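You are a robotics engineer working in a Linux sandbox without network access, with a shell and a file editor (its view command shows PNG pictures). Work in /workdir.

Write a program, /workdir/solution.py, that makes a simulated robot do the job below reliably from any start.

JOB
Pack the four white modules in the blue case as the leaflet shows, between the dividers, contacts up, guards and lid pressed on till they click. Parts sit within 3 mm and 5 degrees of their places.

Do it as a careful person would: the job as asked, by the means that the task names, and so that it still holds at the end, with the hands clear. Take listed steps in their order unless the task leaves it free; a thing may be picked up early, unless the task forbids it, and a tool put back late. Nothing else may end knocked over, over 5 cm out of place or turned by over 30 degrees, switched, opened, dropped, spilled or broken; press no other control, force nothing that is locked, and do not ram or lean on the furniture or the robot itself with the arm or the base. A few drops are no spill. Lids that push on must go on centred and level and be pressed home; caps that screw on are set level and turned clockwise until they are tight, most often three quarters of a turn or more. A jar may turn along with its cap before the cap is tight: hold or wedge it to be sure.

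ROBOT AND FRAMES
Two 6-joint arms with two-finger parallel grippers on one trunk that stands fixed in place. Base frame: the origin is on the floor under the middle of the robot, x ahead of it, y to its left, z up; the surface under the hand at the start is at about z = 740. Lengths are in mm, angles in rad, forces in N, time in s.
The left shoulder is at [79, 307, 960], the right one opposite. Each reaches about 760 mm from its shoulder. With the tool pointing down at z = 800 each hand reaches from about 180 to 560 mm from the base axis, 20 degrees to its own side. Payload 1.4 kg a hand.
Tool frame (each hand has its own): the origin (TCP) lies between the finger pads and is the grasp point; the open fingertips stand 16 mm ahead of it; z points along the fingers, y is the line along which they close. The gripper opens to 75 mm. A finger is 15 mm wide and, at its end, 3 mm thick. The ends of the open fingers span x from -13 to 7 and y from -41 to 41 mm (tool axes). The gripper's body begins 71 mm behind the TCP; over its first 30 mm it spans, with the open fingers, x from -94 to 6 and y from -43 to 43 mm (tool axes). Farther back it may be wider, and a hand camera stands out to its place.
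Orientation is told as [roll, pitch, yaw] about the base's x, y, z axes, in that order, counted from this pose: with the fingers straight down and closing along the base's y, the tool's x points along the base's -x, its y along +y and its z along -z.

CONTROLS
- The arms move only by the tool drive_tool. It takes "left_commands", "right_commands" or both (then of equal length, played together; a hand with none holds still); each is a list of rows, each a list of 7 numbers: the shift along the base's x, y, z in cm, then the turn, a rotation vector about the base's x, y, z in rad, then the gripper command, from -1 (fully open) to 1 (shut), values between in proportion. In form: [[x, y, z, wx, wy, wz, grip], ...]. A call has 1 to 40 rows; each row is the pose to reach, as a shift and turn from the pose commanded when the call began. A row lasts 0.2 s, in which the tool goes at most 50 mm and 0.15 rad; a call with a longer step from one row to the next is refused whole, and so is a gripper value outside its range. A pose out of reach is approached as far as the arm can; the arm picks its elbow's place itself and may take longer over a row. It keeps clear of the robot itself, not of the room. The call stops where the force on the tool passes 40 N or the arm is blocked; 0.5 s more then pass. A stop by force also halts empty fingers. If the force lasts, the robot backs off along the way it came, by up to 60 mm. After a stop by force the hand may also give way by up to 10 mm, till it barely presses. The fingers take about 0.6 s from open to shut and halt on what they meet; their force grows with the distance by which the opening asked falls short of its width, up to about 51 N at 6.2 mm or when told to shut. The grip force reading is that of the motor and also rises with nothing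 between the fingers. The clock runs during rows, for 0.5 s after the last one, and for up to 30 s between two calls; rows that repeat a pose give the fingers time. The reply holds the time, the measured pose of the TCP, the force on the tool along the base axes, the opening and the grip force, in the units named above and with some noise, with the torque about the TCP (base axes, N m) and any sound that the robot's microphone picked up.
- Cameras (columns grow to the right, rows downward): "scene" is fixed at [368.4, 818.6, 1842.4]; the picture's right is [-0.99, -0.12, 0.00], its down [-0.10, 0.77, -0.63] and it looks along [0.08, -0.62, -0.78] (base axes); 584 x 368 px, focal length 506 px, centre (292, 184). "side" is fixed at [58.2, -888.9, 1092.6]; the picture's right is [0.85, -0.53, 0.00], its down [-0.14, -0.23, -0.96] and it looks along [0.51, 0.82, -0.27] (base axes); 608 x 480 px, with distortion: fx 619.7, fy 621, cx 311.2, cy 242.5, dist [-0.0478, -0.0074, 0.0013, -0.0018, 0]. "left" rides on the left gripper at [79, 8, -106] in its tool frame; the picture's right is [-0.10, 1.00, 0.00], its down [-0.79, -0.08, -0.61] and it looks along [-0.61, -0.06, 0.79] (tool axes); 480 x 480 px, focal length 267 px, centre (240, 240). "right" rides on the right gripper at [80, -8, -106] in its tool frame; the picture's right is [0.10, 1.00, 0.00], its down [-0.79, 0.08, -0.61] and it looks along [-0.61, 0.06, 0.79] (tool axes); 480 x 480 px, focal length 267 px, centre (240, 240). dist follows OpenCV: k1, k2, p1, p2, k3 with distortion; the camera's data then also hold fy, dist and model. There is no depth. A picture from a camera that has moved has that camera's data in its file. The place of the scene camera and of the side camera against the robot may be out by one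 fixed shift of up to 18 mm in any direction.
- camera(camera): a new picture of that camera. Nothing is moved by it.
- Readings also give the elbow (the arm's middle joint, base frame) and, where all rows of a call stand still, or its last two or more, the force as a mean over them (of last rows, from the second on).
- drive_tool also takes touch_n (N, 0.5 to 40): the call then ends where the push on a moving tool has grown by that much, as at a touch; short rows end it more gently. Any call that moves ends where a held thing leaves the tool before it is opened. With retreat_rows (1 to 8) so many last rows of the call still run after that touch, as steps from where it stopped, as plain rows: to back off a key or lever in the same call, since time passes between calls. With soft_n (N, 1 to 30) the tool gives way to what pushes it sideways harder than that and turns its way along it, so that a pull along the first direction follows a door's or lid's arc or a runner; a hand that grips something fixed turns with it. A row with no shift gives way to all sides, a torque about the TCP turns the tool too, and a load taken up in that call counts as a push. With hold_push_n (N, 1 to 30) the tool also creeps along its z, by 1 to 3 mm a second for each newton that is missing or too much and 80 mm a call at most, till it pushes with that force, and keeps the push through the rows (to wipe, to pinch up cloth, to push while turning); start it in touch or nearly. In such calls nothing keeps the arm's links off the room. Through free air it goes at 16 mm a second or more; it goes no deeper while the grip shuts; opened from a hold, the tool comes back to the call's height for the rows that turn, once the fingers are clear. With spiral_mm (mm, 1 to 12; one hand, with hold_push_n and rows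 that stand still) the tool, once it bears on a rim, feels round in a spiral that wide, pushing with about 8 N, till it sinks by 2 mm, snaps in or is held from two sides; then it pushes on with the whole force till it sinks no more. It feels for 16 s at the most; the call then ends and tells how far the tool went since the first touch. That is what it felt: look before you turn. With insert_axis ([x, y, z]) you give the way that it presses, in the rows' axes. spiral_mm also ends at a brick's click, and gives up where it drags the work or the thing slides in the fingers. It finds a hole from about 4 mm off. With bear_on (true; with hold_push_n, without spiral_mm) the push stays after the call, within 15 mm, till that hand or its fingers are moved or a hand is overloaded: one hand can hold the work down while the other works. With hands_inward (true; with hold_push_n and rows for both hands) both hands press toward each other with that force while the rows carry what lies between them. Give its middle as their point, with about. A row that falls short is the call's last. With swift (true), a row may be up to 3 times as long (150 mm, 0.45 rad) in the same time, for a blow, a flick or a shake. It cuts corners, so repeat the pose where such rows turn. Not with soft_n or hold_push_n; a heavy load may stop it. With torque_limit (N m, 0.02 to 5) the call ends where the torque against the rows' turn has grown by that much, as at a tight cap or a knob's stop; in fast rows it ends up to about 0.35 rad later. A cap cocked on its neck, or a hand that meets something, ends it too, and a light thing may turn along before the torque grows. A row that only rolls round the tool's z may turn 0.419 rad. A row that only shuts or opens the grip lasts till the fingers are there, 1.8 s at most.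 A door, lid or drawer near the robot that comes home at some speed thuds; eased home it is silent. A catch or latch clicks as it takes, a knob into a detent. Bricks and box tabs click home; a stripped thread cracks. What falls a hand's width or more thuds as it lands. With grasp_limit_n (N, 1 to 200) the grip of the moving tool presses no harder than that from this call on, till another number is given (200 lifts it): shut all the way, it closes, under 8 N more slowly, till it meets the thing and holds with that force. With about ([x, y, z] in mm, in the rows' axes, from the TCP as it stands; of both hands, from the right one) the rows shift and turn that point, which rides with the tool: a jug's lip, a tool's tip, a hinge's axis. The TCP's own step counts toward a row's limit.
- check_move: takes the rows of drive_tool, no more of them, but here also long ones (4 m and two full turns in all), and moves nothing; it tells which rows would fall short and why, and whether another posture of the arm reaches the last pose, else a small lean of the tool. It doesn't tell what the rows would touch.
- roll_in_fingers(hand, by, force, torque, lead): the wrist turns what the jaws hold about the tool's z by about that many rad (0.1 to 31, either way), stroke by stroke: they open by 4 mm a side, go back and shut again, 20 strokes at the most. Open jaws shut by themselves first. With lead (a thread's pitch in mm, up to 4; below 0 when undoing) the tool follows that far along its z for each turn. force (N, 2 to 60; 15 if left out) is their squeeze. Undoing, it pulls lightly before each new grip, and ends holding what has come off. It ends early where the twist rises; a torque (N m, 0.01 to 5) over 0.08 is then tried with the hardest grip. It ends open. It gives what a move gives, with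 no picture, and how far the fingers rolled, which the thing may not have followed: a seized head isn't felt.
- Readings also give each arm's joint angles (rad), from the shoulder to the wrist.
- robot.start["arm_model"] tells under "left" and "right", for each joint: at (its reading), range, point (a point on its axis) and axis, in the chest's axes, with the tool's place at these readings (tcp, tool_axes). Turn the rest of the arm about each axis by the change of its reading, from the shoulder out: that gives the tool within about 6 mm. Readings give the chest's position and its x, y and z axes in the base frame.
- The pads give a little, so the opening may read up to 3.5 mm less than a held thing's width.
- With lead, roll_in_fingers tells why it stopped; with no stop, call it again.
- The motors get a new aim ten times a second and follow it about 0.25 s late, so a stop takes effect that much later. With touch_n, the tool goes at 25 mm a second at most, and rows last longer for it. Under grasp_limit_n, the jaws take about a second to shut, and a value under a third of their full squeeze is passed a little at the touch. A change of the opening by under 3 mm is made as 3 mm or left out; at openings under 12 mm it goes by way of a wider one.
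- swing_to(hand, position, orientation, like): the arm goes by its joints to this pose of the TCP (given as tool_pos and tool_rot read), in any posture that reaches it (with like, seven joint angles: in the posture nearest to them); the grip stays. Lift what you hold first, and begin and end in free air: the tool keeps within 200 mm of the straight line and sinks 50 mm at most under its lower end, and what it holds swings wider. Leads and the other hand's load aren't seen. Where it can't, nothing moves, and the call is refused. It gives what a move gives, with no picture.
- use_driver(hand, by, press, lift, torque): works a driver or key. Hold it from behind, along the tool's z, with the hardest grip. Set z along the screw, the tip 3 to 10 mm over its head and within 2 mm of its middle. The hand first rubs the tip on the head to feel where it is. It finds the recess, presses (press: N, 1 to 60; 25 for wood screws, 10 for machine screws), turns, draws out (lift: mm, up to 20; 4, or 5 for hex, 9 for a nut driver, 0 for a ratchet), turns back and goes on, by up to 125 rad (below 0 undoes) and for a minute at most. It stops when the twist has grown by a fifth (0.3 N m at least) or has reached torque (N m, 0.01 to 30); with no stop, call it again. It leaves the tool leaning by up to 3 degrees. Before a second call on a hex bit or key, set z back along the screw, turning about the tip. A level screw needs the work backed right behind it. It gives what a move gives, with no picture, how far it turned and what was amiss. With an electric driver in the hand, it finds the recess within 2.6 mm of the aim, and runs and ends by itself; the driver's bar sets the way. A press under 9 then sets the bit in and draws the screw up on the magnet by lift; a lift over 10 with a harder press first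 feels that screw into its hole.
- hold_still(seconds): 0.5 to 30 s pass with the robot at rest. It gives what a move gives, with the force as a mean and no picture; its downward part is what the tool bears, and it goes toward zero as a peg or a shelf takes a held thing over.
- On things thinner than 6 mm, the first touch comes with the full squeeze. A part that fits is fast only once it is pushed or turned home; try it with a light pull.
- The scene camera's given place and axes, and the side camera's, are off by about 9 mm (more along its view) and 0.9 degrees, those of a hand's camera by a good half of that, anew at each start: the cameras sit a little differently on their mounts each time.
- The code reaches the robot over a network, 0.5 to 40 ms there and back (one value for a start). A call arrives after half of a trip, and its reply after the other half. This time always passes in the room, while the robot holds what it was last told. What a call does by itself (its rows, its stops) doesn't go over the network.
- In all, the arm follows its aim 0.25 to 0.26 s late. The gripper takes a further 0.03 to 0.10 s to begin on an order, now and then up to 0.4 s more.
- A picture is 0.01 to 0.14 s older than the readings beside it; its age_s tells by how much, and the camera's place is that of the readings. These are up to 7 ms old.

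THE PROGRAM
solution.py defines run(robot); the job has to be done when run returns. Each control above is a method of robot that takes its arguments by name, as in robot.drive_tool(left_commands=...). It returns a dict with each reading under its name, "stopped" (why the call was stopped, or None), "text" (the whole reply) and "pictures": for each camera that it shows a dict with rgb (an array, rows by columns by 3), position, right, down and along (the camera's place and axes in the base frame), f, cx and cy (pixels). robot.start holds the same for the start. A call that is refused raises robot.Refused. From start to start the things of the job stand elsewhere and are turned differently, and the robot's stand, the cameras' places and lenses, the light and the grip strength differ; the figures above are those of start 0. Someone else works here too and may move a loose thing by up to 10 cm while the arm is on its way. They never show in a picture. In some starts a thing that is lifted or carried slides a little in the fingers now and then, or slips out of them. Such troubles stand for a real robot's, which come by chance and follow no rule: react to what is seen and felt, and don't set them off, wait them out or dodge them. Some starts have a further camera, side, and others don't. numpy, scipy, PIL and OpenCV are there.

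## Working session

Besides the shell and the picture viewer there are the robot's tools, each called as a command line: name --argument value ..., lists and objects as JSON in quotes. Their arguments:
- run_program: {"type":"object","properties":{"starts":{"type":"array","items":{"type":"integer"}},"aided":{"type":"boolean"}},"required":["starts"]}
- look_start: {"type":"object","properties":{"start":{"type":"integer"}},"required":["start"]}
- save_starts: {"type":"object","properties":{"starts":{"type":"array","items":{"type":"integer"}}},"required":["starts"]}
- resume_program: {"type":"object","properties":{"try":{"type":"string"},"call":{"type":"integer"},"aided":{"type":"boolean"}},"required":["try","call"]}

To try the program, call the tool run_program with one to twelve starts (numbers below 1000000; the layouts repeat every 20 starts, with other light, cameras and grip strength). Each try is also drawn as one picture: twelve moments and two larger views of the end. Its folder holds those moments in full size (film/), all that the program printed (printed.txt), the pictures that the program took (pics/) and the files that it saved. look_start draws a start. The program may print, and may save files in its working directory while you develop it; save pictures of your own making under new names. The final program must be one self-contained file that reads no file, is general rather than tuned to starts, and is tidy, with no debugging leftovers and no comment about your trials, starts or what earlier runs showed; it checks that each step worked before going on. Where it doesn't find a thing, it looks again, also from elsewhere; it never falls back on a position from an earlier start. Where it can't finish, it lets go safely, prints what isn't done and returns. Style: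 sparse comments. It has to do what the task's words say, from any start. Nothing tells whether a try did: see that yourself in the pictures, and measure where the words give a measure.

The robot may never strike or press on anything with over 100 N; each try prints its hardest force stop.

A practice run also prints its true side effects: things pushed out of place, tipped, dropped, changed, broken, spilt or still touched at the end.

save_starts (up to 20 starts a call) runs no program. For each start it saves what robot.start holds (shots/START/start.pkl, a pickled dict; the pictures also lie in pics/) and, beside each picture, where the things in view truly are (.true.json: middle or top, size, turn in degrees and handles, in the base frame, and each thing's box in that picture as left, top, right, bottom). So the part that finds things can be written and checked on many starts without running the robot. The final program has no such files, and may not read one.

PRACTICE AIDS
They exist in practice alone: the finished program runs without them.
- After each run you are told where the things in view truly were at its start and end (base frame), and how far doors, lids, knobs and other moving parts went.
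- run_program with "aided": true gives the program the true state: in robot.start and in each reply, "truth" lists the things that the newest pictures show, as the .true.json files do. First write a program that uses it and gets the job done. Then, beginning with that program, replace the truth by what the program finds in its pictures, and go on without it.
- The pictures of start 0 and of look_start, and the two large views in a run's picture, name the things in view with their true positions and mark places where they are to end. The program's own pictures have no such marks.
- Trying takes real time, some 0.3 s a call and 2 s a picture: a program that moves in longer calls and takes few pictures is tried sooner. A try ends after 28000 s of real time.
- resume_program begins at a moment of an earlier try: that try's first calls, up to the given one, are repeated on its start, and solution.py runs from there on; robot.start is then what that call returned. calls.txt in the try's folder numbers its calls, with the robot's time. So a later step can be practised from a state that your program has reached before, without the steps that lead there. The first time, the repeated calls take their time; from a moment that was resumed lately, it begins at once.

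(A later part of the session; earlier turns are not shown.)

View /workdir/view/a.png

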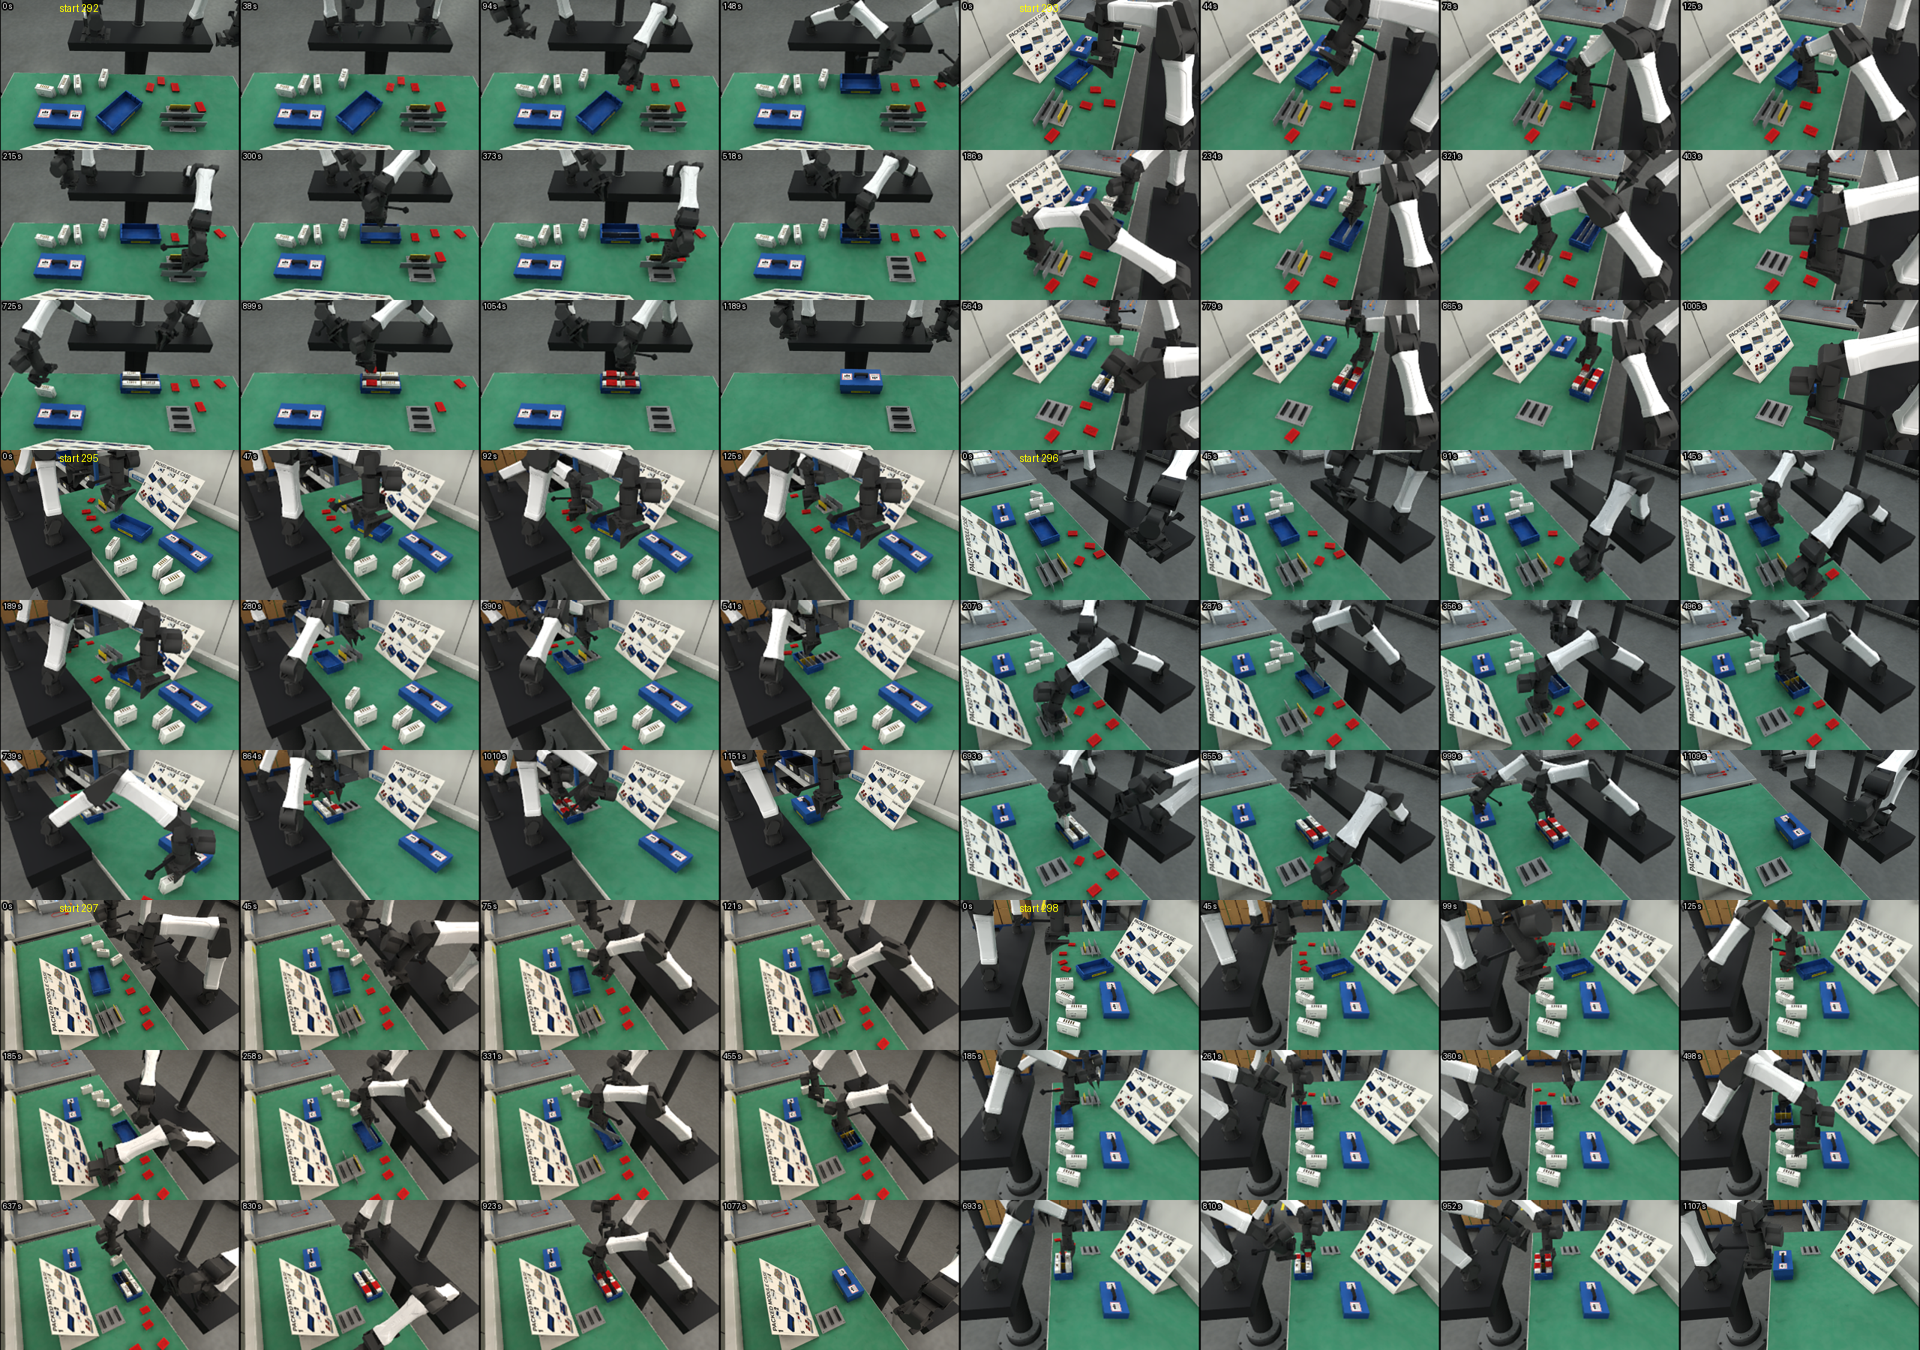

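View /workdir/view/b.png

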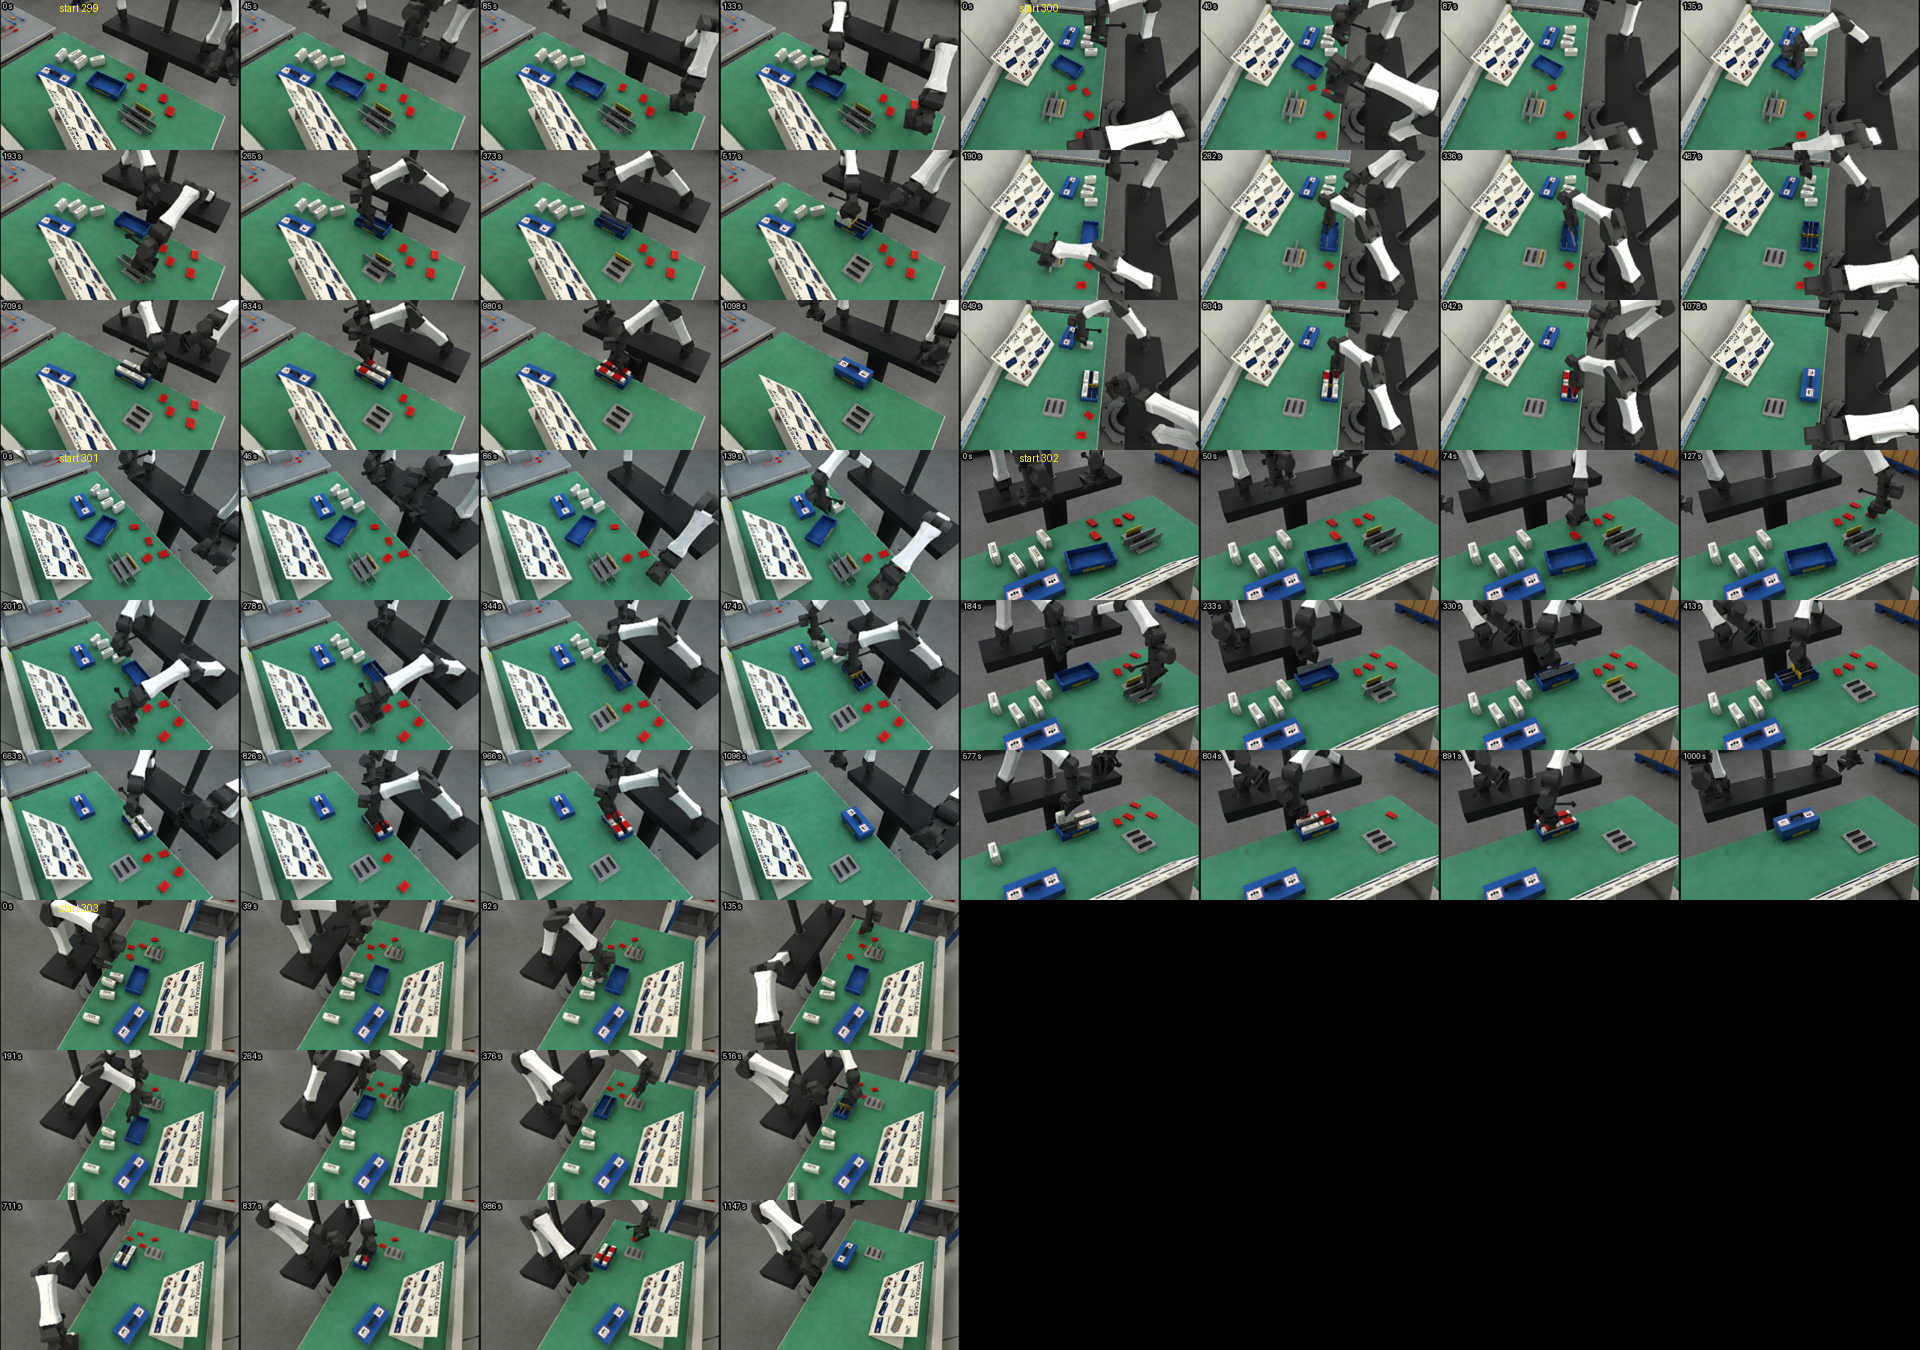

